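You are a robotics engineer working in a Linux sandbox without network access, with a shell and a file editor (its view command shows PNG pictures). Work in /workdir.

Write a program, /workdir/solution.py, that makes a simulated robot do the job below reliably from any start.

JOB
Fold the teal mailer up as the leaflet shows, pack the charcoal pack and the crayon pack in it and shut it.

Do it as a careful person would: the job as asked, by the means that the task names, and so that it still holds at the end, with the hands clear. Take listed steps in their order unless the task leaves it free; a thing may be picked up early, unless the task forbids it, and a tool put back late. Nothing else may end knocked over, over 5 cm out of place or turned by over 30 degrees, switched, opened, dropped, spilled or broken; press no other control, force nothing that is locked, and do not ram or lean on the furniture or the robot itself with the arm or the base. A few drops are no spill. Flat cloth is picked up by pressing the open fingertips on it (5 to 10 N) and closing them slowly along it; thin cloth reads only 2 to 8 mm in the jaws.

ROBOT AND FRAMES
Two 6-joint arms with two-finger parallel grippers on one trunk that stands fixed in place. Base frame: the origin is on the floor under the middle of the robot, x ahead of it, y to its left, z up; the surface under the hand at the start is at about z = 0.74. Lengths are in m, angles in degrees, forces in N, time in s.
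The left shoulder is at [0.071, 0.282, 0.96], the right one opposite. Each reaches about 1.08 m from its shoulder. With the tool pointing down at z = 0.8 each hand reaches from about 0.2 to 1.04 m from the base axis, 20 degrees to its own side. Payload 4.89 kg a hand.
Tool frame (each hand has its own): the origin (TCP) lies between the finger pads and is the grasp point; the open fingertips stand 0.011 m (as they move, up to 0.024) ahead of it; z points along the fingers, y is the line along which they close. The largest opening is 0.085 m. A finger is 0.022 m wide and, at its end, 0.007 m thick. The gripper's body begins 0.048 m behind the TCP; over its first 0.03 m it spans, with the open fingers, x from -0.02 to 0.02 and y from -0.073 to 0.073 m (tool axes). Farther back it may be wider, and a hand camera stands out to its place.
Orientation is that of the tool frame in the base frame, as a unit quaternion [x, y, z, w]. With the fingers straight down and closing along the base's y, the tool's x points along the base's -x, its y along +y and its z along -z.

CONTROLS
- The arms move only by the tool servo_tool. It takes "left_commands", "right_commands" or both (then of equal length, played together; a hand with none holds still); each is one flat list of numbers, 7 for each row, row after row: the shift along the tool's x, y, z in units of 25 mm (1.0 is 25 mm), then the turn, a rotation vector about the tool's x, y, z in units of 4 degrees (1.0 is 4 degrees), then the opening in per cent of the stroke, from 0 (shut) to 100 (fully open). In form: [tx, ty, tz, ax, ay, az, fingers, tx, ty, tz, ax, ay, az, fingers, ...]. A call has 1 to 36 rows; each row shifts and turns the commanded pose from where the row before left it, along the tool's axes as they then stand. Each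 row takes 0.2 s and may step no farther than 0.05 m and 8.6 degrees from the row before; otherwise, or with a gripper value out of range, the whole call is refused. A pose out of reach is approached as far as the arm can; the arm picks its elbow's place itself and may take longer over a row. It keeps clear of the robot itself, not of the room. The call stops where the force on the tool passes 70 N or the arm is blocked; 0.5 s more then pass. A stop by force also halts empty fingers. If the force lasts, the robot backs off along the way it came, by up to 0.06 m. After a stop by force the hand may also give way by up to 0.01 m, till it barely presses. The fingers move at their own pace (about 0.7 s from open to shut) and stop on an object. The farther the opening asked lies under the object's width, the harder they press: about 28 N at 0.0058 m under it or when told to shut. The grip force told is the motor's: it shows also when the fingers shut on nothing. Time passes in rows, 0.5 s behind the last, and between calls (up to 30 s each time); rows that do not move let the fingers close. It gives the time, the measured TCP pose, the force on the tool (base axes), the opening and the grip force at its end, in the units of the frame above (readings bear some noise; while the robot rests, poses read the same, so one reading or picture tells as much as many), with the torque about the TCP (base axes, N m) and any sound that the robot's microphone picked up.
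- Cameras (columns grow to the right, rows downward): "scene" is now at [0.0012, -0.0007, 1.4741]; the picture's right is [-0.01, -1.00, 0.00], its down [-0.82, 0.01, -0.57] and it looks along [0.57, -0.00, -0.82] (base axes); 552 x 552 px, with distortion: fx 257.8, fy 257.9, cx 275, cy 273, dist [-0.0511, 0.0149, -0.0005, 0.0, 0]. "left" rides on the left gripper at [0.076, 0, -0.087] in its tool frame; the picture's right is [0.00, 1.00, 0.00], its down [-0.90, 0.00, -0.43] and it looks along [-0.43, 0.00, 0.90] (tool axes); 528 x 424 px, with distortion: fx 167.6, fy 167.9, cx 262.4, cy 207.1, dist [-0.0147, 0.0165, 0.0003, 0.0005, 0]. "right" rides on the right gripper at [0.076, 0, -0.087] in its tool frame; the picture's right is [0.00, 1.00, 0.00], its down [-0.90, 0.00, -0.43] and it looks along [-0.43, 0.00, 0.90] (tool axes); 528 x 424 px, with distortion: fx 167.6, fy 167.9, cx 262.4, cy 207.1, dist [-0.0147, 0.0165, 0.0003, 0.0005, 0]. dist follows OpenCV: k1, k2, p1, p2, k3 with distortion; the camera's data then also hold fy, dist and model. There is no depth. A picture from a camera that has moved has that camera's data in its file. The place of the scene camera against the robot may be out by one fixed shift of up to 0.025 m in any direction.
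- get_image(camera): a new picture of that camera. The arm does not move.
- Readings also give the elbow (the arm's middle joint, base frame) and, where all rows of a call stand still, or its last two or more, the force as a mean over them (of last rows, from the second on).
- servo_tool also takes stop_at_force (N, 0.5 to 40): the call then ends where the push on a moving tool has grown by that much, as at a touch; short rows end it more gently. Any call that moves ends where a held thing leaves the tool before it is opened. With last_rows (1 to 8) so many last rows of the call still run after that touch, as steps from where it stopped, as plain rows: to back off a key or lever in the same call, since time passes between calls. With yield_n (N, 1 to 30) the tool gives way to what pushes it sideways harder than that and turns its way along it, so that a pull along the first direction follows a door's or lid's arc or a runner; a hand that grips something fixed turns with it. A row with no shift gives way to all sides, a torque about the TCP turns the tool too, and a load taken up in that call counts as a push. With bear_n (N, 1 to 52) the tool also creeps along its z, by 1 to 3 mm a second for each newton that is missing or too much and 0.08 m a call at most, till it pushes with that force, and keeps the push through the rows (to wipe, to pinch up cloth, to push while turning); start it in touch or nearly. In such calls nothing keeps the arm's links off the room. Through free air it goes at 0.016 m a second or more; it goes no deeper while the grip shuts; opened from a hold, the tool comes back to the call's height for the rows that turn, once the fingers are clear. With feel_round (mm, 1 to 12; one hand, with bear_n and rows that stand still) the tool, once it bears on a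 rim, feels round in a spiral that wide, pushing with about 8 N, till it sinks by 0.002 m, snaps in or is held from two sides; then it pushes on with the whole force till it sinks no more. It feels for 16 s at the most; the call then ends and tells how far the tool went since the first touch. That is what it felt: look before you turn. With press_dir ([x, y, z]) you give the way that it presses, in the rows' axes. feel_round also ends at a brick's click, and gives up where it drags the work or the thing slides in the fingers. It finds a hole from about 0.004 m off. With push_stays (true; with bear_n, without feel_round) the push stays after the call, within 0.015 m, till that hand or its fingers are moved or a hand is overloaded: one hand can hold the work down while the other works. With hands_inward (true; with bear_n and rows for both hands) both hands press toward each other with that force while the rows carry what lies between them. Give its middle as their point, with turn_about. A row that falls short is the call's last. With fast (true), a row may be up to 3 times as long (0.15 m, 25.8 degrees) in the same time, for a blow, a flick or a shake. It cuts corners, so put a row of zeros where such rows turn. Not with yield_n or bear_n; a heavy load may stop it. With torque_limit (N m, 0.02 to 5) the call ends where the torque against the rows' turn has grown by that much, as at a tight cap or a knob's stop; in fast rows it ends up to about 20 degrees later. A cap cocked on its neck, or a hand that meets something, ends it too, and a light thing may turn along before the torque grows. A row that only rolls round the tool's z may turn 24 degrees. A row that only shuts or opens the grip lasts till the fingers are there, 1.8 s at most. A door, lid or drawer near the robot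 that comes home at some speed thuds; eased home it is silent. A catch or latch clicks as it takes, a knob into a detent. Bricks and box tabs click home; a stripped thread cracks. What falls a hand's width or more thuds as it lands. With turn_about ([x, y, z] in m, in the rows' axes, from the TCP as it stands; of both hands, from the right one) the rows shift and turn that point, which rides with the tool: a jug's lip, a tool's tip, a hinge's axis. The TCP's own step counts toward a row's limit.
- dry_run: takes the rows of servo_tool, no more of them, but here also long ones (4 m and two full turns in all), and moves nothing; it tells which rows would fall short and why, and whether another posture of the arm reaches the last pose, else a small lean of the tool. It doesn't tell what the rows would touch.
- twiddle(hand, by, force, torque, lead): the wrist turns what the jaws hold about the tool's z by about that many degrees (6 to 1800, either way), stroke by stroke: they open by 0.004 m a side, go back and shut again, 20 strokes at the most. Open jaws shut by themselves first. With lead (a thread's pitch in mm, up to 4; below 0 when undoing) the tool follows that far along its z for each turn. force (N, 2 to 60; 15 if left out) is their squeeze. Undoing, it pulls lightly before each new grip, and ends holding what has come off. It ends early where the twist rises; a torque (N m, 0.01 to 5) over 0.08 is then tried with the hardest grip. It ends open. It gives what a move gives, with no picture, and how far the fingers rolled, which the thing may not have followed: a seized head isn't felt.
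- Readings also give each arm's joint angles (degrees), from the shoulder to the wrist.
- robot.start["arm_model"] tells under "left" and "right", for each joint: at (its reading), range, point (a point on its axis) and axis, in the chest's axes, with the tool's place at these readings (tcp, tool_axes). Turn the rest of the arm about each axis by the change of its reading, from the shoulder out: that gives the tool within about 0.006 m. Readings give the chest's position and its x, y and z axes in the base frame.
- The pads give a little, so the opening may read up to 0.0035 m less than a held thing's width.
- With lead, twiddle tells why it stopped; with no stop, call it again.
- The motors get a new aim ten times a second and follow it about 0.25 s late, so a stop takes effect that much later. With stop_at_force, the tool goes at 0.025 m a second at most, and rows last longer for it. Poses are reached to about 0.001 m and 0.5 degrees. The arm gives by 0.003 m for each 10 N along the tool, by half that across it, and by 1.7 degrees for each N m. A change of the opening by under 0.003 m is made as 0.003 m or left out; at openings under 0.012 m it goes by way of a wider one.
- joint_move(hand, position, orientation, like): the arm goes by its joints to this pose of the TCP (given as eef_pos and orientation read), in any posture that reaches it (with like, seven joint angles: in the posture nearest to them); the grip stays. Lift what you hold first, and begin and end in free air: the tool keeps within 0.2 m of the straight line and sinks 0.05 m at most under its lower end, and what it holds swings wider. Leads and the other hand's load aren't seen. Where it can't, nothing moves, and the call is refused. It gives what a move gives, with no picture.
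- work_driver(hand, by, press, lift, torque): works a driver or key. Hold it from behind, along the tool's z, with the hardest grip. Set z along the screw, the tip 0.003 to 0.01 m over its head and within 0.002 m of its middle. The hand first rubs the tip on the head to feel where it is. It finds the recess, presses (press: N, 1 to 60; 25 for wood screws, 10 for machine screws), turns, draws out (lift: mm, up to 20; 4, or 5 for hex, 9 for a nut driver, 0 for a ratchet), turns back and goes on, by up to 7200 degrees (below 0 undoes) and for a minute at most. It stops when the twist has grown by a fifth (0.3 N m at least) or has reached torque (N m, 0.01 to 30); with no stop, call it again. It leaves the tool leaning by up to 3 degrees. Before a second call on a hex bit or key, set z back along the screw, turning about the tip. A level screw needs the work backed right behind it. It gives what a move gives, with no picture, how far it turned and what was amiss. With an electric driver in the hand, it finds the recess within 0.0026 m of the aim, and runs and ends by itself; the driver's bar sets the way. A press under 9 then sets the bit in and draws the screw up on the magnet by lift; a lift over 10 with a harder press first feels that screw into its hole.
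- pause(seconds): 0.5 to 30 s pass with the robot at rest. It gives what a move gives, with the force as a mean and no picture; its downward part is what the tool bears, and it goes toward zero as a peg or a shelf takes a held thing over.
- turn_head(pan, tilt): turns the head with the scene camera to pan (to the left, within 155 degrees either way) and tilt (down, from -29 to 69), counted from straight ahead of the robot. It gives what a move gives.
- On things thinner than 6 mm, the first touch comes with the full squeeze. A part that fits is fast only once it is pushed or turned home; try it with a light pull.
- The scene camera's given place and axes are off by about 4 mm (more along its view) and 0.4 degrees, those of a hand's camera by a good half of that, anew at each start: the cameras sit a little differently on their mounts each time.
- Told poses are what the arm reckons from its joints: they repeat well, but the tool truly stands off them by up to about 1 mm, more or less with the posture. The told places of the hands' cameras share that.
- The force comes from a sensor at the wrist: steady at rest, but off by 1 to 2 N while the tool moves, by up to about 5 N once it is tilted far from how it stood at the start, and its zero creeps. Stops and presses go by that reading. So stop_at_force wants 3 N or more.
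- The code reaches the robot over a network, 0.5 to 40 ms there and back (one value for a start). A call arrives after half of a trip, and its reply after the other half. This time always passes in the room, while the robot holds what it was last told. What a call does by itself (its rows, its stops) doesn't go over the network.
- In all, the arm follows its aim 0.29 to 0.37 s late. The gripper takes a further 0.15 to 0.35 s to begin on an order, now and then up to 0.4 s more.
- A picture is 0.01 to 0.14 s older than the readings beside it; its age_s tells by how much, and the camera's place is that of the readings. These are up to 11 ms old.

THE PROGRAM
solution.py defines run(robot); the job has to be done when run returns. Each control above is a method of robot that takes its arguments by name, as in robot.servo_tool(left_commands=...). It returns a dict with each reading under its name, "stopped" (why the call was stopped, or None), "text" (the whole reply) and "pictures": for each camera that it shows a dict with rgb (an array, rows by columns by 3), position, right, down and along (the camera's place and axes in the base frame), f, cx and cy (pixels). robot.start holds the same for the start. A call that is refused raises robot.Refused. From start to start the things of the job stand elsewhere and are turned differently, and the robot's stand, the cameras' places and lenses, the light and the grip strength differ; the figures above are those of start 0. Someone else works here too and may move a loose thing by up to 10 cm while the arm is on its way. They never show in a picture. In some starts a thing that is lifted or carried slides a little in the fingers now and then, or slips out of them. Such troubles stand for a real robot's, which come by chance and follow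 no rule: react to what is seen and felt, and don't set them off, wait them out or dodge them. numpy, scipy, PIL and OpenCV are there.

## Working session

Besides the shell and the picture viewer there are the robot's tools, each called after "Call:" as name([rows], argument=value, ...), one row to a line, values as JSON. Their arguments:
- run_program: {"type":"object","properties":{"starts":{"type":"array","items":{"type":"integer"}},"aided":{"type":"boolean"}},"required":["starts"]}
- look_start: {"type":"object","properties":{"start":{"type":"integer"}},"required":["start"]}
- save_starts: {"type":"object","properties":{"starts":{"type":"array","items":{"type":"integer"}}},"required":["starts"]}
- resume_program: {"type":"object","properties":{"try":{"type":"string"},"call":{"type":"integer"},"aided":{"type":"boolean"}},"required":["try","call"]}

Start 0 reads:
clock: 0.0
left_eef_pos: [0.7152, 0.337, 1.0013]
left_orientation: [0.0, 1.0, 0.0, 0.0]
left_contact_force: [0.0, 0.0, 0.0]
left_ft_torque: [0.0, 0.0, 0.0]
left_width: 0.0851
left_gripper_force: 0.1
left_joint angles: [-4.5, 23.5, 0.0, 82.3, 105.8, 90.0, -4.5]
left_elbow: [0.2291, 0.426, 1.35]
right_eef_pos: [0.5412, -0.2689, 1.038]
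right_orientation: [0.001, 1.0, 0.0, 0.0]
right_contact_force: [0.0, 0.0, 0.0]
right_ft_torque: [0.0, 0.0, 0.0]
right_width: 0.0851
right_gripper_force: 0.0
right_joint angles: [2.0, 1.2, 0.0, 104.4, 105.5, 90.0, 2.1]
right_elbow: [0.0679, -0.4129, 1.3851]
chest position: [0.0, -0.0001, 0.96]
chest axes: [[1.0, -0.0002, 0.0], [0.0002, 1.0, 0.0], [0.0, 0.0, 1.0]]
head pan, tilt: [-0.4, 55.0]
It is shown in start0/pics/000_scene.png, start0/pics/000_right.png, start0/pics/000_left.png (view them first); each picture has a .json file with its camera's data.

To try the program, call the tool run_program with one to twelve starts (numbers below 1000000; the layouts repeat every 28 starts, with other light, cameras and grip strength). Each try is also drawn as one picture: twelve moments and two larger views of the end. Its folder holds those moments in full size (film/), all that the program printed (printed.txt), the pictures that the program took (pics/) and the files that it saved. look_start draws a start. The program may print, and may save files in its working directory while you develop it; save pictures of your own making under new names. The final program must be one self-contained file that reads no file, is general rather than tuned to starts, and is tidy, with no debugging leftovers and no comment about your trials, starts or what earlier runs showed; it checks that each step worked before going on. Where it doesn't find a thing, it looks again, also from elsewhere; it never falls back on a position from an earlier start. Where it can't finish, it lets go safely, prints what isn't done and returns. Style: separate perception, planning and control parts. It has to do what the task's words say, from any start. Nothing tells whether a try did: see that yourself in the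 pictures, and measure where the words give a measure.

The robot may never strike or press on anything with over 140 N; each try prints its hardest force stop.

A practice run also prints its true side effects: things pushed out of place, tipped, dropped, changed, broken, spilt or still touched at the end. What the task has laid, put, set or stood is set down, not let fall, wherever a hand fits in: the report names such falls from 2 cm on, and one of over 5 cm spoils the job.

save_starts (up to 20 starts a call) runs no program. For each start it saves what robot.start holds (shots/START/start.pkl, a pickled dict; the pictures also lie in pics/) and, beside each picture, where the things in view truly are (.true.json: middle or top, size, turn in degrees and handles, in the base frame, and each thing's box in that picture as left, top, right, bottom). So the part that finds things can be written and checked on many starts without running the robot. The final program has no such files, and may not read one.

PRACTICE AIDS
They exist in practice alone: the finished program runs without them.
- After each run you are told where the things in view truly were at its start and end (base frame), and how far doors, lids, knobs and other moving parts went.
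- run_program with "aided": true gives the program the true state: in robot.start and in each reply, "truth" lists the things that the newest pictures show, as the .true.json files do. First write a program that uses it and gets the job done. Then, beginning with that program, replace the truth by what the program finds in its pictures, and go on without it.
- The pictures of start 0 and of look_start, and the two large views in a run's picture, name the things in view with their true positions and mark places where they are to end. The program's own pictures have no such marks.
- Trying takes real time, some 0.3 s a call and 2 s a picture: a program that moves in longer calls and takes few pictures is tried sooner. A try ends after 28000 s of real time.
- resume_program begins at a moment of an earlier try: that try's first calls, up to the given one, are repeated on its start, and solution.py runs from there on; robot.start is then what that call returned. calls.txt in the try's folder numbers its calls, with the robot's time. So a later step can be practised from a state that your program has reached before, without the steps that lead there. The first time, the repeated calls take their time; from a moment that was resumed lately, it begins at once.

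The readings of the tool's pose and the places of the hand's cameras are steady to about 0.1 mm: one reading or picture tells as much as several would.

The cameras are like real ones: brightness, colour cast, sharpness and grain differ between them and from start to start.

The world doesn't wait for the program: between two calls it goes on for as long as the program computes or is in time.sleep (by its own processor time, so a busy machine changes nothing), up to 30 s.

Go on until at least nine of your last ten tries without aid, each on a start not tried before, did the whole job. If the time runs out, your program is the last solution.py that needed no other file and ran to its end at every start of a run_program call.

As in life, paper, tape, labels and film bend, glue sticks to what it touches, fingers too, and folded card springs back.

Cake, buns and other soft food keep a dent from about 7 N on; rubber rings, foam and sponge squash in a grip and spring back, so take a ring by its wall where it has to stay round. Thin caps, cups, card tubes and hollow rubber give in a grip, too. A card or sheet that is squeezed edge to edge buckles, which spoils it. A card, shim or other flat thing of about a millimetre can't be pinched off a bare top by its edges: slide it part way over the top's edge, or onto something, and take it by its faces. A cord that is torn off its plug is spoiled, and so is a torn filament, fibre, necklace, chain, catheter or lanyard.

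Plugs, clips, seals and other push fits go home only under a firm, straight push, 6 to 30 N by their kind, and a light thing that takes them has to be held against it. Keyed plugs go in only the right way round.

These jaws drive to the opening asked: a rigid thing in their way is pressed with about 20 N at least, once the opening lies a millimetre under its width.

```bash
cd /workdir; ls -laR . | head -50; cat start0/pics/*.json | head -200
```

```text
.:
total 16
drwxr-xr-x  4 agent agent 4096 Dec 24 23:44 .
drwxr-xr-x 22 root  root  4096 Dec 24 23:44 ..
drwxr-xr-x  2 agent agent 4096 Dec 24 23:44 pics
drwxr-xr-x  3 agent agent 4096 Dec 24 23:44 start0

./pics:
total 8
drwxr-xr-x 2 agent agent 4096 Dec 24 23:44 .
drwxr-xr-x 4 agent agent 4096 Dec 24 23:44 ..

./start0:
total 12
drwxr-xr-x 3 agent agent 4096 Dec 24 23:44 .
drwxr-xr-x 4 agent agent 4096 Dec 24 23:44 ..
drwxr-xr-x 2 agent agent 4096 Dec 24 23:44 pics

./start0/pics:
total 920
drwxr-xr-x 2 agent agent   4096 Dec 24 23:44 .
drwxr-xr-x 3 agent agent   4096 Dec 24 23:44 ..
-rw-r--r-- 1 agent agent    272 Jan  1  1970 000_left.json
-rw-r--r-- 1 agent agent 281012 Jan  1  1970 000_left.png
-rw-r--r-- 1 agent agent    273 Jan  1  1970 000_right.json
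-rw-r--r-- 1 agent agent 277577 Jan  1  1970 000_right.png
-rw-r--r-- 1 agent agent    273 Jan  1  1970 000_scene.json
-rw-r--r-- 1 agent agent 356689 Jan  1  1970 000_scene.png
{"position": [0.6393, 0.3367, 1.0867], "right": [-0.0005, 1.0, 0.0009], "down": [0.9022, 0.0001, 0.4315], "along": [0.4315, 0.001, -0.9022], "f": 167.6, "cx": 262.4, "cy": 207.1, "fy": 167.9, "dist": [-0.0147, 0.0165, 0.0003, 0.0005, 0], "model": "radial", "age_s": 0.104}{"position": [0.4651, -0.2697, 1.125], "right": [0.0006, 1.0, 0.0014], "down": [0.9023, -0.0011, 0.4311], "along": [0.4311, 0.0011, -0.9023], "f": 167.6, "cx": 262.4, "cy": 207.1, "fy": 167.9, "dist": [-0.0147, 0.0165, 0.0003, 0.0005, 0], "model": "radial", "age_s": 0.101}{"position": [0.0012, -0.0007, 1.4741], "right": [-0.0077, -1.0, 0.0], "down": [-0.8192, 0.0063, -0.5734], "along": [0.5734, -0.0044, -0.8193], "f": 257.8, "cx": 275.0, "cy": 273.0, "fy": 257.9, "dist": [-0.0511, 0.0149, -0.0005, 0.0, 0], "model": "radial", "age_s": 0.086}
```

View /workdir/start0/pics/000_scene.png

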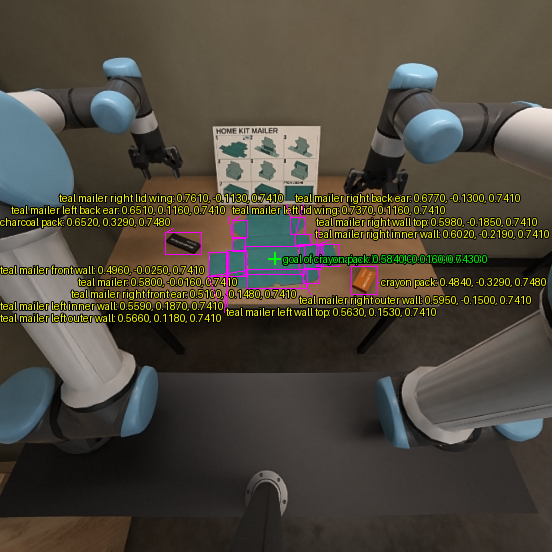

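View /workdir/start0/pics/000_right.png

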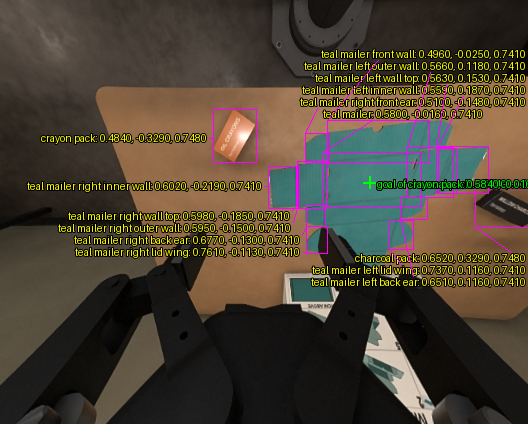

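View /workdir/start0/pics/000_left.png

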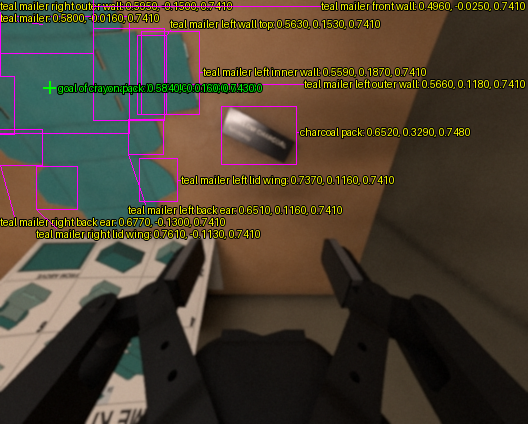

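Call:
save_starts(starts=[0,1,2,3,4,5,6,7,8,9,10,11,12,13,14,15,16,17,18,19])

```text
shots/0: start.pkl, pics/000_scene.true.json, pics/000_right.true.json, pics/000_left.true.json
shots/1: start.pkl, pics/000_scene.true.json, pics/000_right.true.json, pics/000_left.true.json
shots/2: start.pkl, pics/000_scene.true.json, pics/000_right.true.json, pics/000_left.true.json
shots/3: start.pkl, pics/000_scene.true.json, pics/000_right.true.json, pics/000_left.true.json
shots/4: start.pkl, pics/000_scene.true.json, pics/000_right.true.json, pics/000_left.true.json
shots/5: start.pkl, pics/000_scene.true.json, pics/000_right.true.json, pics/000_left.true.json
shots/6: start.pkl, pics/000_scene.true.json, pics/000_right.true.json, pics/000_left.true.json
shots/7: start.pkl, pics/000_scene.true.json, pics/000_right.true.json, pics/000_left.true.json
shots/8: start.pkl, pics/000_scene.true.json, pics/000_right.true.json, pics/000_left.true.json
shots/9: start.pkl, pics/000_scene.true.json, pics/000_right.true.json, pics/000_left.true.json
shots/10: start.pkl, pics/000_scene.true.json, pics/000_right.true.json, pics/000_left.true.json
shots/11: start.pkl, pics/000_scene.true.json, pics/000_right.true.json, pics/000_left.true.json
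shots/12: start.pkl, pics/000_scene.true.json, pics/000_right.true.json, pics/000_left.true.json
shots/13: start.pkl, pics/000_scene.true.json, pics/000_right.true.json, pics/000_left.true.json
shots/14: start.pkl, pics/000_scene.true.json, pics/000_right.true.json, pics/000_left.true.json
shots/15: start.pkl, pics/000_scene.true.json, pics/000_right.true.json, pics/000_left.true.json
shots/16: start.pkl, pics/000_scene.true.json, pics/000_right.true.json, pics/000_left.true.json
shots/17: start.pkl, pics/000_scene.true.json, pics/000_right.true.json, pics/000_left.true.json
shots/18: start.pkl, pics/000_scene.true.json, pics/000_right.true.json, pics/000_left.true.json
shots/19: start.pkl, pics/000_scene.true.json, pics/000_right.true.json, pics/000_left.true.json
```

```bash
cd /workdir; nproc; free -g; python3 -V; python3 -c "import cv2, scipy, numpy; print(cv2.__version__, scipy.__version__, numpy.__version__)"; pip list 2>/dev/null | head -50
```

```text
2
               total        used        free      shared  buff/cache   available
Mem:               3           0           3           0           0           3
Swap:              0           0           0
Python 3.13.15
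4.12.0 1.16.1 2.3.5
```

Call:
save_starts(starts=[20,21,22,23,24,25,26,27,28,29,30,31])

```text
shots/20: start.pkl, pics/000_scene.true.json, pics/000_right.true.json, pics/000_left.true.json
shots/21: start.pkl, pics/000_scene.true.json, pics/000_right.true.json, pics/000_left.true.json
shots/22: start.pkl, pics/000_scene.true.json, pics/000_right.true.json, pics/000_left.true.json
shots/23: start.pkl, pics/000_scene.true.json, pics/000_right.true.json, pics/000_left.true.json
shots/24: start.pkl, pics/000_scene.true.json, pics/000_right.true.json, pics/000_left.true.json
shots/25: start.pkl, pics/000_scene.true.json, pics/000_right.true.json, pics/000_left.true.json
shots/26: start.pkl, pics/000_scene.true.json, pics/000_right.true.json, pics/000_left.true.json
shots/27: start.pkl, pics/000_scene.true.json, pics/000_right.true.json, pics/000_left.true.json
shots/28: start.pkl, pics/000_scene.true.json, pics/000_right.true.json, pics/000_left.true.json
shots/29: start.pkl, pics/000_scene.true.json, pics/000_right.true.json, pics/000_left.true.json
shots/30: start.pkl, pics/000_scene.true.json, pics/000_right.true.json, pics/000_left.true.json
shots/31: start.pkl, pics/000_scene.true.json, pics/000_right.true.json, pics/000_left.true.json
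```

```bash
cd /workdir; ls shots/0 shots/0/pics; cat shots/0/pics/000_scene.true.json; python3 -c "
import pickle
d=pickle.load(open('shots/0/start.pkl','rb'))
for k,v in d.items():
    if k=='pictures':
        for c,p in v.items(): print(c,{a:(b if a!='rgb' else b.shape) for a,b in p.items()})
    else: print(k,v)
"
```

```text
shots/0:
pics
start.pkl

shots/0/pics:
000_left.json
000_left.png
000_left.true.json
000_right.json
000_right.png
000_right.true.json
000_scene.json
000_scene.png
000_scene.true.json
{"time_s": 0.0, "things": [{"name": "teal mailer", "centre": [0.58, -0.016, 0.741], "size": [0.206, 0.108, 0.003], "yaw": -84.0, "tilt": 0, "foot_top_z": [0.74, 0.743], "box": [244, 246, 304, 274]}, {"name": "charcoal pack", "centre": [0.652, 0.329, 0.748], "size": [0.13, 0.045, 0.017], "yaw": 64.0, "tilt": 0, "foot_top_z": [0.74, 0.757], "box": [165, 232, 201, 254]}, {"name": "teal mailer inside", "top": [0.584, -0.016, 0.743], "size": [0.162, 0.081], "yaw": -84.0}, {"name": "crayon pack", "centre": [0.484, -0.329, 0.748], "size": [0.09, 0.052, 0.017], "yaw": 147.0, "tilt": 0, "foot_top_z": [0.74, 0.757], "box": [351, 266, 377, 294]}, {"name": "teal mailer right inner wall", "centre": [0.602, -0.219, 0.741], "handles": [[0.604, -0.242, 0.741]], "moves": "turns", "axis": [-0.99, -0.1, 0.0], "pivot": [0.599, -0.188, 0.741], "now": 0.0, "shut_open": [90.0, 0.0], "box": [318, 244, 339, 266]}, {"name": "teal mailer right wall top", "centre": [0.598, -0.185, 0.741], "moves": "turns", "axis": [-0.99, -0.1, 0.0], "pivot": [0.598, -0.181, 0.741], "now": 0.0, "shut_open": [90.0, 0.0], "box": [316, 245, 323, 266]}, {"name": "teal mailer right front ear", "centre": [0.51, -0.148, 0.741], "handles": [[0.516, -0.166, 0.741]], "moves": "turns", "axis": [-0.99, -0.1, 0.0], "pivot":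 [0.505, -0.124, 0.741], "now": -0.0, "shut_open": [90.0, 0.0], "box": [303, 268, 319, 283]}, {"name": "teal mailer right outer wall", "centre": [0.595, -0.15, 0.741], "moves": "turns", "axis": [-0.99, -0.1, 0.0], "pivot": [0.591, -0.119, 0.741], "now": -0.0, "shut_open": [90.0, 0.0], "box": [299, 244, 321, 269]}, {"name": "teal mailer left inner wall", "centre": [0.559, 0.187, 0.741], "handles": [[0.557, 0.21, 0.741]], "moves": "turns", "axis": [0.99, 0.1, 0.0], "pivot": [0.562, 0.156, 0.741], "now": 0.0, "shut_open": [90.0, 0.0], "box": [208, 252, 226, 276]}, {"name": "teal mailer left lid wing", "centre": [0.737, 0.116, 0.741], "handles": [[0.745, 0.14, 0.741]], "moves": "turns", "axis": [0.99, 0.1, 0.0], "pivot": [0.738, 0.093, 0.741], "now": 0.0, "shut_open": [90.0, 0.0], "box": [232, 220, 247, 237]}, {"name": "teal mailer left back ear", "centre": [0.651, 0.116, 0.741], "handles": [[0.645, 0.133, 0.741]], "moves": "turns", "axis": [0.99, 0.1, 0.0], "pivot": [0.656, 0.092, 0.741], "now": 0.0, "shut_open": [90.0, 0.0], "box": [232, 238, 245, 251]}, {"name": "teal mailer left wall top", "centre": [0.563, 0.153, 0.741], "moves": "turns", "axis": [0.99, 0.1, 0.0], "pivot": [0.563, 0.149, 0.741], "now": 0.0, "shut_open": [90.0, 0.0], "box": [226, 252, 228, 275]}, {"name": "teal mailer right back ear", "centre": [0.677, -0.13, 0.741], "handles": [[0.675, -0.149, 0.741]], "moves": "turns", "axis": [-0.99, -0.1, 0.0], "pivot": [0.677, -0.106, 0.741], "now": 0.0, "shut_open": [90.0, 0.0], "box": [295, 234, 311, 245]}, {"name": "teal mailer left outer wall", "centre": [0.566, 0.118, 0.741], "moves": "turns", "axis": [0.99, 0.1, 0.0], "pivot": [0.57, 0.087, 0.741], "now": -0.0, "shut_open": [90.0, 0.0], "box": [227, 250, 246, 276]}, {"name": "teal mailer front wall", "centre":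 [0.496, -0.025, 0.741], "moves": "turns", "axis": [-0.1, 0.99, 0.0], "pivot": [0.527, -0.022, 0.741], "now": 0.0, "shut_open": [90.0, 0.0], "box": [247, 269, 307, 288]}, {"name": "teal mailer right lid wing", "centre": [0.761, -0.113, 0.741], "handles": [[0.774, -0.134, 0.741]], "moves": "turns", "axis": [-0.99, -0.1, 0.0], "pivot": [0.757, -0.09, 0.741], "now": 0.0, "shut_open": [90.0, 0.0], "box": [290, 217, 305, 234]}]}stopped None
text clock: 0.0
left_eef_pos: [0.7152, 0.337, 1.0013]
left_orientation: [0.0, 1.0, 0.0, 0.0]
left_contact_force: [0.0, 0.0, 0.0]
left_ft_torque: [0.0, 0.0, 0.0]
left_width: 0.0851
left_gripper_force: 0.1
left_joint angles: [-4.5, 23.5, 0.0, 82.3, 105.8, 90.0, -4.5]
left_elbow: [0.2291, 0.426, 1.35]
right_eef_pos: [0.5412, -0.2689, 1.038]
right_orientation: [0.001, 1.0, 0.0, 0.0]
right_contact_force: [0.0, 0.0, 0.0]
right_ft_torque: [0.0, 0.0, 0.0]
right_width: 0.0851
right_gripper_force: 0.0
right_joint angles: [2.0, 1.2, 0.0, 104.4, 105.5, 90.0, 2.1]
right_elbow: [0.0679, -0.4129, 1.3851]
chest position: [0.0, -0.0001, 0.96]
chest axes: [[1.0, -0.0002, 0.0], [0.0002, 1.0, 0.0], [0.0, 0.0, 1.0]]
head pan, tilt: [-0.4, 55.0]
clock 0.0
left_eef_pos [0.7152, 0.337, 1.0013]
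left_orientation [0.0, 1.0, 0.0, 0.0]
left_contact_force [0.0, 0.0, 0.0]
left_ft_torque [0.0, 0.0, 0.0]
left_width 0.0851
left_gripper_force 0.1
left_joint angles [-4.5, 23.5, 0.0, 82.3, 105.8, 90.0, -4.5]
left_elbow [0.2291, 0.426, 1.35]
right_eef_pos [0.5412, -0.2689, 1.038]
right_orientation [0.001, 1.0, 0.0, 0.0]
right_contact_force [0.0, 0.0, 0.0]
right_ft_torque [0.0, 0.0, 0.0]
right_width 0.0851
right_gripper_force 0.0
right_joint angles [2.0, 1.2, 0.0, 104.4, 105.5, 90.0, 2.1]
right_elbow [0.0679, -0.4129, 1.3851]
chest position [0.0, -0.0001, 0.96]
chest axes [[1.0, -0.0002, 0.0], [0.0002, 1.0, 0.0], [0.0, 0.0, 1.0]]
head pan, tilt [-0.4, 55.0]
scene {'position': array([ 1.2000e-03, -7.0000e-04,  1.4741e+00]), 'right': array([-0.0077, -1.    ,  0.    ]), 'down': array([-0.8192,  0.0063, -0.5734]), 'along': array([ 0.5734, -0.0044, -0.8193]), 'f': 257.8, 'cx': 275.0, 'cy': 273.0, 'fy': 257.9, 'dist': array([-0.0511,  0.0149, -0.0005,  0.    ,  0.    ]), 'model': 'radial', 'age_s': 0.086, 'rgb': (552, 552, 3)}
right {'position': array([ 0.4651, -0.2697,  1.125 ]), 'right': array([6.0e-04, 1.0e+00, 1.4e-03]), 'down': array([ 0.9023, -0.0011,  0.4311]), 'along': array([ 0.4311,  0.0011, -0.9023]), 'f': 167.6, 'cx': 262.4, 'cy': 207.1, 'fy': 167.9, 'dist': array([-0.0147,  0.0165,  0.0003,  0.0005,  0.    ]), 'model': 'radial', 'age_s': 0.101, 'rgb': (424, 528, 3)}
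left {'position': array([0.6393, 0.3367, 1.0867]), 'right': array([-5.e-04,  1.e+00,  9.e-04]), 'down': array([9.022e-01, 1.000e-04, 4.315e-01]), 'along': array([ 0.4315,  0.001 , -0.9022]), 'f': 167.6, 'cx': 262.4, 'cy': 207.1, 'fy': 167.9, 'dist': array([-0.0147,  0.0165,  0.0003,  0.0005,  0.    ]), 'model': 'radial', 'age_s': 0.104, 'rgb': (424, 528, 3)}
arm_model {'left': {'at': [-4.52, 23.46, 0.0, 82.33, 105.82, 89.98, -4.53], 'range': [[-170.0, 170.0], [-95.0, 112.0], [0.0, 0.0], [2.0, 164.0], [-66.0, 273.0], [-170.0, 170.0], [-175.0, 175.0]], 'point': [[0.06, 0.42, 0.0], [0.0709, 0.2824, 0.0], [0.0709, 0.2824, 0.0], [0.2292, 0.4264, 0.3899], [0.6053, 0.4561, 0.2832], [0.6153, 0.3295, 0.2832], [0.715, 0.3373, 0.1833]], 'axis': [[0.0, 0.0, -1.0], [-0.0788, 0.9969, 0.0], [0.0, 0.0, 0.0], [-0.0788, 0.9969, 0.0], [0.0788, -0.9969, 0.0], [0.9969, 0.0788, 0.0005], [-0.0005, 0.0003, 1.0]], 'slides': [False, False, False, False, False, False, False], 'tcp': [0.7151, 0.3373, 0.0412], 'tool_axes': [[-1.0, 0.0002, -0.0005], [0.0002, 1.0, -0.0003], [0.0005, -0.0003, -1.0]]}, 'right': {'at': [2.01, 1.17, 0.0, 104.36, 105.55, 89.97, 2.1], 'range': [[-170.0, 170.0], [-95.0, 112.0], [0.0, 0.0], [2.0, 164.0], [-66.0, 273.0], [-170.0, 170.0], [-175.0, 175.0]], 'point': [[0.06, -0.42, 0.0], [0.0552, -0.2821, 0.0], [0.0552, -0.2821, 0.0], [0.0684, -0.4127, 0.4249], [0.4459, -0.3994, 0.32], [0.4414, -0.2725, 0.32], [0.5414, -0.2689, 0.22]], 'axis': [[0.0, 0.0, 1.0], [-0.0351, 0.9994, 0.0], [0.0, 0.0, 0.0], [-0.0351, 0.9994, 0.0], [0.0351, -0.9994, 0.0], [-0.9994, -0.0351, -0.0003], [0.0003, 0.0005, -1.0]], 'slides': [False, False, False, False, False, False, False], 'tcp': [0.5414, -0.2689, 0.078], 'tool_axes': [[-1.0, 0.0015, -0.0003], [0.0015, 1.0, 0.0005], [0.0003, 0.0005, -1.0]]}}
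```

```bash
cd /workdir; mkdir -p v; python3 -c "
import pickle, numpy as np
from PIL import Image
ims=[]
for s in range(12):
    d=pickle.load(open(f'shots/{s}/start.pkl','rb'))
    im=Image.fromarray(d['pictures']['scene']['rgb']).crop((120,100,440,340)).resize((640,480),Image.LANCZOS)
    ims.append(im)
W=Image.new('RGB',(640*3,480*4))
for i,im in enumerate(ims): W.paste(im,((i%3)*640,(i//3)*480))
W.save('v/a.png')
"
python3 -c "
import json
for s in range(32):
    t=json.load(open(f'/workdir/shots/{s}/pics/000_scene.true.json'))['things']
    print(s,[(x['name'],x.get('centre',x.get('top')),x['size'],x['yaw']) for x in t if 'size' in x])
"
```

```text
0 [('teal mailer', [0.58, -0.016, 0.741], [0.206, 0.108, 0.003], -84.0), ('charcoal pack', [0.652, 0.329, 0.748], [0.13, 0.045, 0.017], 64.0), ('teal mailer inside', [0.584, -0.016, 0.743], [0.162, 0.081], -84.0), ('crayon pack', [0.484, -0.329, 0.748], [0.09, 0.052, 0.017], 147.0)]
1 [('teal mailer', [0.692, 0.167, 0.741], [0.206, 0.108, 0.003], -157.0), ('charcoal pack', [0.704, 0.512, 0.748], [0.13, 0.045, 0.017], -69.0), ('teal mailer inside', [0.694, 0.164, 0.743], [0.162, 0.081], -157.0), ('crayon pack', [0.573, -0.203, 0.748], [0.09, 0.052, 0.017], -119.0)]
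2 [('teal mailer', [0.624, 0.071, 0.741], [0.206, 0.108, 0.003], -57.0), ('charcoal pack', [0.79, 0.397, 0.748], [0.13, 0.045, 0.017], 35.0), ('teal mailer inside', [0.627, 0.074, 0.743], [0.162, 0.081], -57.0), ('crayon pack', [0.74, -0.225, 0.748], [0.09, 0.052, 0.017], 50.0)]
3 [('teal mailer', [0.518, 0.051, 0.741], [0.206, 0.108, 0.003], -111.0), ('charcoal pack', [0.752, 0.331, 0.748], [0.13, 0.045, 0.017], 136.0), ('teal mailer inside', [0.521, 0.049, 0.743], [0.162, 0.081], -111.0), ('crayon pack', [0.701, -0.296, 0.748], [0.09, 0.052, 0.017], -14.0)]
4 [('teal mailer', [0.594, 0.039, 0.741], [0.206, 0.108, 0.003], -58.0), ('charcoal pack', [0.676, 0.392, 0.748], [0.13, 0.045, 0.017], 90.0), ('teal mailer inside', [0.597, 0.041, 0.743], [0.162, 0.081], -58.0), ('crayon pack', [0.793, -0.286, 0.748], [0.09, 0.052, 0.017], -63.0)]
5 [('teal mailer', [0.565, 0.088, 0.741], [0.206, 0.108, 0.003], -112.0), ('charcoal pack', [0.514, 0.426, 0.748], [0.13, 0.045, 0.017], -49.0), ('teal mailer inside', [0.568, 0.087, 0.743], [0.162, 0.081], -112.0), ('crayon pack', [0.541, -0.288, 0.748], [0.09, 0.052, 0.017], 161.0)]
6 [('teal mailer', [0.707, 0.002, 0.741], [0.206, 0.108, 0.003], -113.0), ('charcoal pack', [0.747, 0.355, 0.748], [0.13, 0.045, 0.017], -131.0), ('teal mailer inside', [0.711, 0.0, 0.743], [0.162, 0.081], -113.0), ('crayon pack', [0.665, -0.341, 0.748], [0.09, 0.052, 0.017], -179.0)]
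7 [('teal mailer', [0.511, 0.014, 0.741], [0.206, 0.108, 0.003], -82.0), ('charcoal pack', [0.752, 0.243, 0.748], [0.13, 0.045, 0.017], -69.0), ('teal mailer inside', [0.515, 0.014, 0.743], [0.162, 0.081], -82.0), ('crayon pack', [0.649, -0.223, 0.748], [0.09, 0.052, 0.017], -169.0)]
8 [('teal mailer', [0.73, -0.007, 0.741], [0.206, 0.108, 0.003], -64.0), ('charcoal pack', [0.785, 0.309, 0.748], [0.13, 0.045, 0.017], -27.0), ('teal mailer inside', [0.734, -0.005, 0.743], [0.162, 0.081], -64.0), ('crayon pack', [0.863, -0.36, 0.748], [0.09, 0.052, 0.017], -56.0)]
9 [('teal mailer', [0.818, 0.061, 0.741], [0.206, 0.108, 0.003], 111.0), ('charcoal pack', [0.746, 0.39, 0.748], [0.13, 0.045, 0.017], 9.0), ('teal mailer inside', [0.814, 0.06, 0.743], [0.162, 0.081], 111.0), ('crayon pack', [0.913, -0.257, 0.748], [0.09, 0.052, 0.017], 63.0)]
10 [('teal mailer', [0.726, -0.094, 0.741], [0.206, 0.108, 0.003], -68.0), ('charcoal pack', [0.848, 0.218, 0.748], [0.13, 0.045, 0.017], 162.0), ('teal mailer inside', [0.73, -0.092, 0.743], [0.162, 0.081], -68.0), ('crayon pack', [0.874, -0.4, 0.748], [0.09, 0.052, 0.017], 12.0)]
11 [('teal mailer', [0.68, -0.049, 0.741], [0.206, 0.108, 0.003], -103.0), ('charcoal pack', [0.691, 0.317, 0.748], [0.13, 0.045, 0.017], -9.0), ('teal mailer inside', [0.683, -0.05, 0.743], [0.162, 0.081], -103.0), ('crayon pack', [0.765, -0.286, 0.748], [0.09, 0.052, 0.017], 45.0)]
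12 [('teal mailer', [0.52, 0.043, 0.741], [0.206, 0.108, 0.003], -119.0), ('charcoal pack', [0.532, 0.382, 0.748], [0.13, 0.045, 0.017], 74.0), ('teal mailer inside', [0.524, 0.041, 0.743], [0.162, 0.081], -119.0), ('crayon pack', [0.482, -0.386, 0.748], [0.09, 0.052, 0.017], 139.0)]
13 [('teal mailer', [0.633, 0.057, 0.741], [0.206, 0.108, 0.003], -69.0), ('charcoal pack', [0.717, 0.381, 0.748], [0.13, 0.045, 0.017], -179.0), ('teal mailer inside', [0.637, 0.059, 0.743], [0.162, 0.081], -69.0), ('crayon pack', [0.709, -0.225, 0.748], [0.09, 0.052, 0.017], 26.0)]
14 [('teal mailer', [0.605, -0.009, 0.741], [0.206, 0.108, 0.003], -115.0), ('charcoal pack', [0.634, 0.343, 0.748], [0.13, 0.045, 0.017], -69.0), ('teal mailer inside', [0.609, -0.01, 0.743], [0.162, 0.081], -115.0), ('crayon pack', [0.575, -0.4, 0.748], [0.09, 0.052, 0.017], 12.0)]
15 [('teal mailer', [0.716, 0.149, 0.741], [0.206, 0.108, 0.003], 33.0), ('charcoal pack', [0.735, 0.517, 0.748], [0.13, 0.045, 0.017], 54.0), ('teal mailer inside', [0.714, 0.152, 0.743], [0.162, 0.081], 33.0), ('crayon pack', [0.566, -0.14, 0.748], [0.09, 0.052, 0.017], 112.0)]
16 [('teal mailer', [0.718, -0.078, 0.741], [0.206, 0.108, 0.003], -50.0), ('charcoal pack', [0.832, 0.29, 0.748], [0.13, 0.045, 0.017], -98.0), ('teal mailer inside', [0.721, -0.075, 0.743], [0.162, 0.081], -50.0), ('crayon pack', [0.83, -0.394, 0.748], [0.09, 0.052, 0.017], -130.0)]
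17 [('teal mailer', [0.533, 0.107, 0.741], [0.206, 0.108, 0.003], -66.0), ('charcoal pack', [0.512, 0.406, 0.748], [0.13, 0.045, 0.017], -151.0), ('teal mailer inside', [0.536, 0.109, 0.743], [0.162, 0.081], -66.0), ('crayon pack', [0.628, -0.239, 0.748], [0.09, 0.052, 0.017], 77.0)]
18 [('teal mailer', [0.615, 0.031, 0.741], [0.206, 0.108, 0.003], -112.0), ('charcoal pack', [0.705, 0.465, 0.748], [0.13, 0.045, 0.017], 55.0), ('teal mailer inside', [0.619, 0.029, 0.743], [0.162, 0.081], -112.0), ('crayon pack', [0.568, -0.32, 0.748], [0.09, 0.052, 0.017], -132.0)]
19 [('teal mailer', [0.679, 0.125, 0.741], [0.206, 0.108, 0.003], -178.0), ('charcoal pack', [0.628, 0.374, 0.748], [0.13, 0.045, 0.017], 52.0), ('teal mailer inside', [0.679, 0.121, 0.743], [0.162, 0.081], -178.0), ('crayon pack', [0.544, -0.186, 0.748], [0.09, 0.052, 0.017], 58.0)]
20 [('teal mailer', [0.68, 0.152, 0.741], [0.206, 0.108, 0.003], -104.0), ('charcoal pack', [0.786, 0.478, 0.748], [0.13, 0.045, 0.017], 3.0), ('teal mailer inside', [0.684, 0.151, 0.743], [0.162, 0.081], -104.0), ('crayon pack', [0.78, -0.187, 0.748], [0.09, 0.052, 0.017], -111.0)]
21 [('teal mailer', [0.687, 0.109, 0.741], [0.206, 0.108, 0.003], 124.0), ('charcoal pack', [0.918, 0.248, 0.748], [0.13, 0.045, 0.017], 116.0), ('teal mailer inside', [0.684, 0.106, 0.743], [0.162, 0.081], 124.0), ('crayon pack', [0.734, -0.278, 0.748], [0.09, 0.052, 0.017], 100.0)]
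22 [('teal mailer', [0.628, 0.024, 0.741], [0.206, 0.108, 0.003], -19.0), ('charcoal pack', [0.59, 0.372, 0.748], [0.13, 0.045, 0.017], -128.0), ('teal mailer inside', [0.629, 0.028, 0.743], [0.162, 0.081], -19.0), ('crayon pack', [0.743, -0.231, 0.748], [0.09, 0.052, 0.017], 139.0)]
23 [('teal mailer', [0.767, 0.049, 0.741], [0.206, 0.108, 0.003], -143.0), ('charcoal pack', [0.653, 0.44, 0.748], [0.13, 0.045, 0.017], 120.0), ('teal mailer inside', [0.769, 0.046, 0.743], [0.162, 0.081], -143.0), ('crayon pack', [0.657, -0.245, 0.748], [0.09, 0.052, 0.017], 90.0)]
24 [('teal mailer', [0.686, 0.015, 0.741], [0.206, 0.108, 0.003], -86.0), ('charcoal pack', [0.746, 0.404, 0.748], [0.13, 0.045, 0.017], 44.0), ('teal mailer inside', [0.69, 0.015, 0.743], [0.162, 0.081], -86.0), ('crayon pack', [0.819, -0.168, 0.748], [0.09, 0.052, 0.017], 76.0)]
25 [('teal mailer', [0.556, 0.207, 0.741], [0.206, 0.108, 0.003], -99.0), ('charcoal pack', [0.728, 0.503, 0.748], [0.13, 0.045, 0.017], -82.0), ('teal mailer inside', [0.56, 0.207, 0.743], [0.162, 0.081], -99.0), ('crayon pack', [0.503, -0.148, 0.748], [0.09, 0.052, 0.017], 176.0)]
26 [('teal mailer', [0.557, -0.003, 0.741], [0.206, 0.108, 0.003], -113.0), ('charcoal pack', [0.551, 0.402, 0.748], [0.13, 0.045, 0.017], 169.0), ('teal mailer inside', [0.561, -0.005, 0.743], [0.162, 0.081], -113.0), ('crayon pack', [0.603, -0.279, 0.748], [0.09, 0.052, 0.017], -86.0)]
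27 [('teal mailer', [0.718, -0.045, 0.741], [0.206, 0.108, 0.003], -135.0), ('charcoal pack', [0.778, 0.258, 0.748], [0.13, 0.045, 0.017], 48.0), ('teal mailer inside', [0.721, -0.048, 0.743], [0.162, 0.081], -135.0), ('crayon pack', [0.75, -0.347, 0.748], [0.09, 0.052, 0.017], 83.0)]
28 [('teal mailer', [0.58, -0.016, 0.741], [0.206, 0.108, 0.003], -84.0), ('charcoal pack', [0.652, 0.329, 0.748], [0.13, 0.045, 0.017], 64.0), ('teal mailer inside', [0.584, -0.016, 0.743], [0.162, 0.081], -84.0), ('crayon pack', [0.484, -0.329, 0.748], [0.09, 0.052, 0.017], 147.0)]
29 [('teal mailer', [0.692, 0.167, 0.741], [0.206, 0.108, 0.003], -157.0), ('charcoal pack', [0.704, 0.512, 0.748], [0.13, 0.045, 0.017], -69.0), ('teal mailer inside', [0.694, 0.164, 0.743], [0.162, 0.081], -157.0), ('crayon pack', [0.573, -0.203, 0.748], [0.09, 0.052, 0.017], -119.0)]
30 [('teal mailer', [0.624, 0.071, 0.741], [0.206, 0.108, 0.003], -57.0), ('charcoal pack', [0.79, 0.397, 0.748], [0.13, 0.045, 0.017], 35.0), ('teal mailer inside', [0.627, 0.074, 0.743], [0.162, 0.081], -57.0), ('crayon pack', [0.74, -0.225, 0.748], [0.09, 0.052, 0.017], 50.0)]
31 [('teal mailer', [0.518, 0.051, 0.741], [0.206, 0.108, 0.003], -111.0), ('charcoal pack', [0.752, 0.331, 0.748], [0.13, 0.045, 0.017], 136.0), ('teal mailer inside', [0.521, 0.049, 0.743], [0.162, 0.081], -111.0), ('crayon pack', [0.701, -0.296, 0.748], [0.09, 0.052, 0.017], -14.0)]
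```

View /workdir/v/a.png

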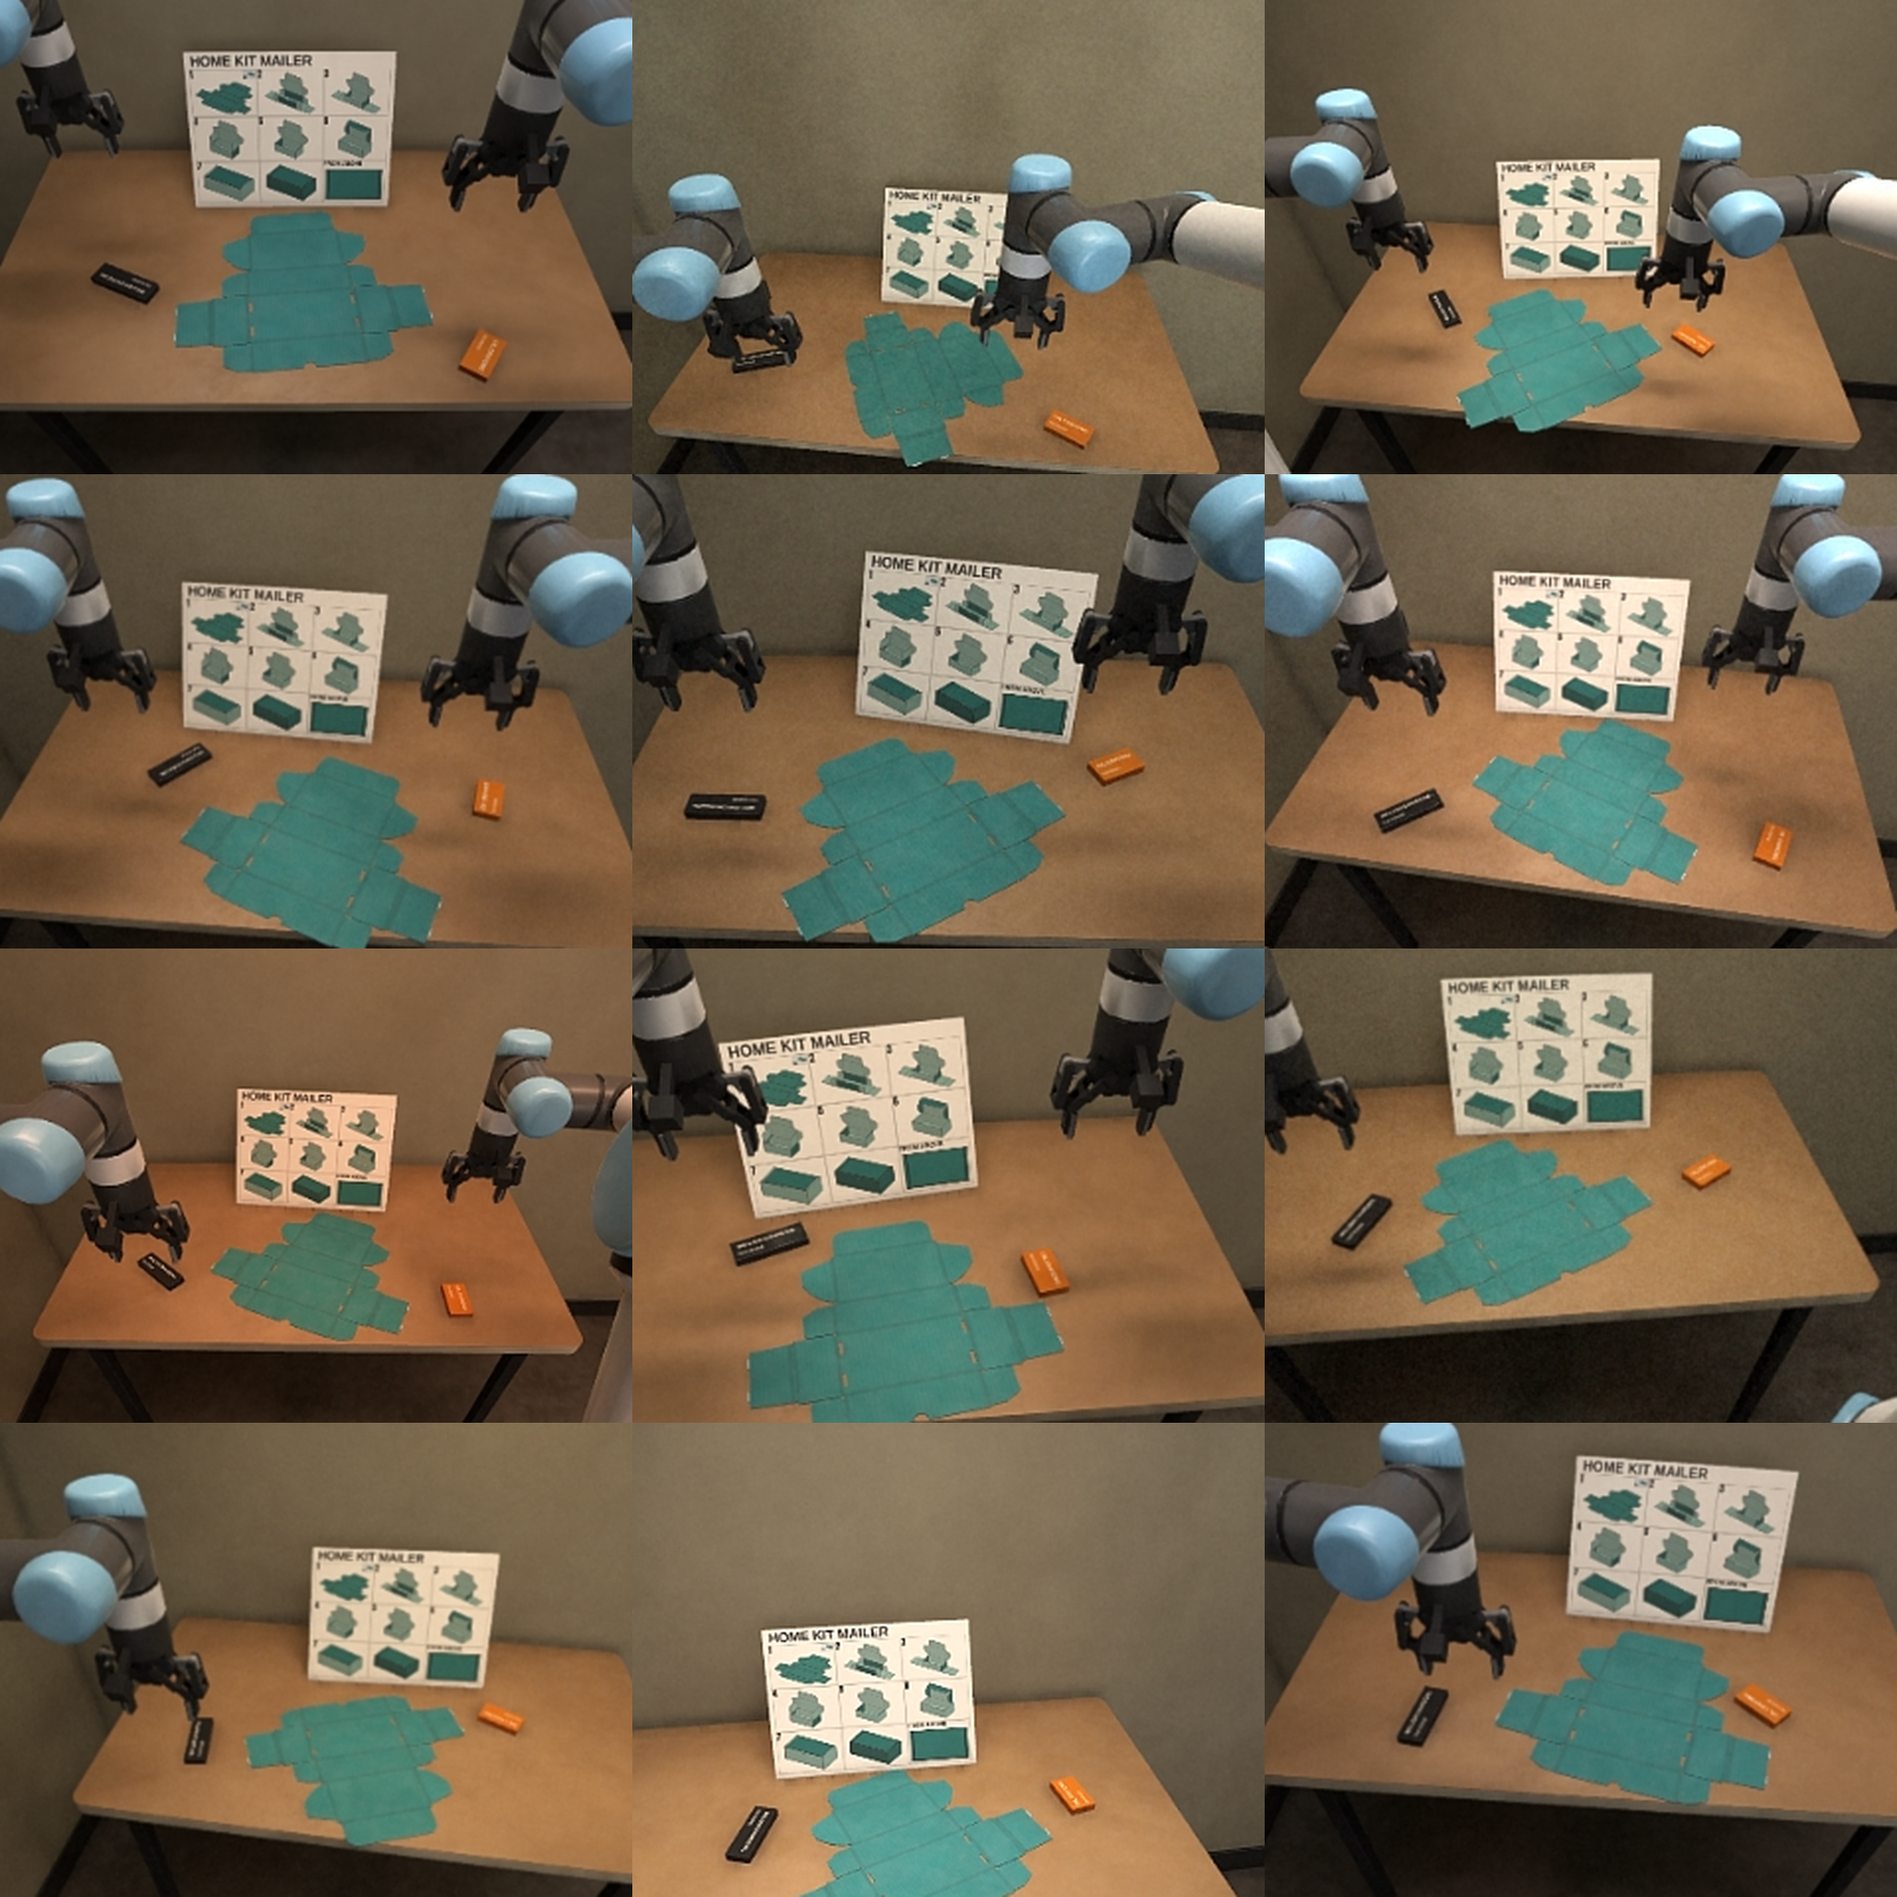

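```bash
cd /workdir; python3 -c "
import json, numpy as np, glob
from collections import defaultdict
acc=defaultdict(list)
for f in glob.glob('shots/*/pics/*.true.json'):
    t=json.load(open(f))['things']
    m=[x for x in t if x['name']=='teal mailer']
    if not m: continue
    m=m[0]; c=np.array(m['centre']); a=np.radians(m['yaw'])
    R=np.array([[np.cos(a),-np.sin(a),0],[np.sin(a),np.cos(a),0],[0,0,1]])
    for x in t:
        if 'mailer' in x['name']:
            for k in ('centre','pivot','top'):
                if k in x: acc[x['name'],k].append(R.T@(np.array(x[k])-c))
            if 'handles' in x: acc[x['name'],'h'].append(R.T@(np.array(x['handles'][0])-c))
            if 'axis' in x: acc[x['name'],'axis'].append(R.T@(np.array(x['axis'])))
        elif 'pack' not in x['name']: print(f,x)
for k in sorted(acc): print(k,len(acc[k]),np.round(np.mean(acc[k],0)*1000,1),np.round(np.std(acc[k],0)*1000,1))
"

```

```text
('teal mailer', 'centre') 96 [0. 0. 0.] [0. 0. 0.]
('teal mailer back wall', 'axis') 72 [999.4   1.8   0. ] [2.7 4.8 0. ]
('teal mailer back wall', 'centre') 72 [-0.3 85.7  0. ] [0.5 0.4 0. ]
('teal mailer back wall', 'pivot') 72 [-0.1 54.   0. ] [0.5 0.4 0. ]
('teal mailer front wall', 'axis') 63 [-999.2   -1.1    0. ] [3.3 5.4 0. ]
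('teal mailer front wall', 'centre') 63 [  0.  -85.3   0. ] [0.5 0.5 0. ]
('teal mailer front wall', 'pivot') 63 [ -0.1 -54.    0. ] [0.4 0.4 0. ]
('teal mailer inside', 'top') 96 [-0.1  4.   2. ] [0.5 0.4 0. ]
('teal mailer left back ear', 'axis') 60 [ -1. 999.   0.] [5.9 3.  0. ]
('teal mailer left back ear', 'centre') 60 [-123.9   84.1    0. ] [0.6 0.7 0. ]
('teal mailer left back ear', 'h') 60 [-142.    80.2    0. ] [0.6 0.7 0. ]
('teal mailer left back ear', 'pivot') 60 [-100.    86.3    0. ] [0.6 0.7 0. ]
('teal mailer left front ear', 'axis') 69 [ -1.4 999.9   0. ] [4.6 3.  0. ]
('teal mailer left front ear', 'centre') 69 [-123.7  -84.3    0. ] [0.6 0.6 0. ]
('teal mailer left front ear', 'h') 69 [-141.9  -80.6    0. ] [0.5 0.7 0. ]
('teal mailer left front ear', 'pivot') 69 [-99.8 -86.4   0. ] [0.5 0.6 0. ]
('teal mailer left inner wall', 'axis') 66 [ -1.7 999.4   0. ] [5.2 2.9 0. ]
('teal mailer left inner wall', 'centre') 66 [-204.3   -0.3    0. ] [0.4 1.  0. ]
('teal mailer left inner wall', 'h') 66 [-227.4   -0.3    0. ] [0.4 1.  0. ]
('teal mailer left inner wall', 'pivot') 66 [-1.73e+02 -1.00e-01  0.00e+00] [0.3 0.9 0. ]
('teal mailer left lid wing', 'axis') 45 [-6.000e-01  9.984e+02  0.000e+00] [5.8 2.6 0. ]
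('teal mailer left lid wing', 'centre') 45 [-115.3  169.7    0. ] [0.7 0.8 0. ]
('teal mailer left lid wing', 'h') 45 [-138.2  180.2    0. ] [0.8 0.8 0. ]
('teal mailer left lid wing', 'pivot') 45 [-92.2 167.9   0. ] [0.8 0.6 0. ]
('teal mailer left outer wall', 'axis') 72 [ -1.3 999.2   0. ] [5.2 2.7 0. ]
('teal mailer left outer wall', 'centre') 72 [-1.351e+02 -1.000e-01  0.000e+00] [0.4 0.8 0. ]
('teal mailer left outer wall', 'pivot') 72 [-103.4    0.     0. ] [0.4 0.7 0. ]
('teal mailer left wall top', 'axis') 72 [ -1.3 999.3   0. ] [5.2 2.8 0. ]
('teal mailer left wall top', 'centre') 72 [-169.8   -0.     0. ] [0.4 0.9 0. ]
('teal mailer left wall top', 'pivot') 72 [-1.664e+02 -1.000e-01  0.000e+00] [0.3 0.8 0. ]
('teal mailer lid', 'axis') 57 [999.8   1.7   0. ] [2.6 5.3 0. ]
('teal mailer lid', 'centre') 57 [-1.000e-01  1.694e+02  0.000e+00] [0.9 0.4 0. ]
('teal mailer lid', 'pivot') 57 [ -0.2 116.9   0. ] [0.7 0.4 0. ]
('teal mailer right back ear', 'axis') 81 [ 8.000e-01 -9.996e+02  0.000e+00] [5.5 3.  0. ]
('teal mailer right back ear', 'centre') 81 [123.6  84.1   0. ] [0.5 0.6 0. ]
('teal mailer right back ear', 'h') 81 [141.8  80.4   0. ] [0.6 0.7 0. ]
('teal mailer right back ear', 'pivot') 81 [99.7 86.3  0. ] [0.6 0.6 0. ]
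('teal mailer right front ear', 'axis') 72 [   1.2 -999.1    0. ] [5.5 2.9 0. ]
('teal mailer right front ear', 'centre') 72 [123.8 -84.    0. ] [0.6 0.6 0. ]
('teal mailer right front ear', 'h') 72 [141.9 -80.1   0. ] [0.6 0.7 0. ]
('teal mailer right front ear', 'pivot') 72 [100.  -86.2   0. ] [0.6 0.6 0. ]
('teal mailer right inner wall', 'axis') 81 [   1.  -999.5    0. ] [5.7 2.8 0. ]
('teal mailer right inner wall', 'centre') 81 [2.04e+02 1.00e-01 0.00e+00] [0.3 1.  0. ]
('teal mailer right inner wall', 'h') 81 [2.272e+02 2.000e-01 0.000e+00] [0.3 1.2 0. ]
('teal mailer right inner wall', 'pivot') 81 [173.1   0.3   0. ] [0.4 0.9 0. ]
('teal mailer right lid wing', 'axis') 63 [-1.0000e-01 -1.0002e+03  0.0000e+00] [4.8 3.  0. ]
('teal mailer right lid wing', 'centre') 63 [115.2 169.6   0. ] [0.9 0.6 0. ]
('teal mailer right lid wing', 'h') 63 [137.9 180.1   0. ] [0.9 0.8 0. ]
('teal mailer right lid wing', 'pivot') 63 [ 92.  167.8   0. ] [0.9 0.5 0. ]
('teal mailer right outer wall', 'axis') 84 [   1.1 -999.3    0. ] [5.6 2.9 0. ]
('teal mailer right outer wall', 'centre') 84 [1.349e+02 1.000e-01 0.000e+00] [0.3 0.6 0. ]
('teal mailer right outer wall', 'pivot') 84 [103.3   0.2   0. ] [0.4 0.5 0. ]
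('teal mailer right wall top', 'axis') 81 [   1.  -999.5    0. ] [5.7 2.8 0. ]
('teal mailer right wall top', 'centre') 81 [169.9   0.2   0. ] [0.4 0.8 0. ]
('teal mailer right wall top', 'pivot') 81 [1.662e+02 1.000e-01 0.000e+00] [0.4 0.8 0. ]
('teal mailer tuck flap', 'axis') 33 [9.992e+02 4.000e-01 0.000e+00] [2.4 4.6 0. ]
('teal mailer tuck flap', 'centre') 33 [-1.000e-01  2.496e+02  0.000e+00] [1.4 0.4 0. ]
('teal mailer tuck flap', 'h') 33 [-2.000e-01  2.698e+02  0.000e+00] [1.4 0.4 0. ]
('teal mailer tuck flap', 'pivot') 33 [-2.000e-01  2.216e+02  0.000e+00] [1.2 0.5 0. ]
```

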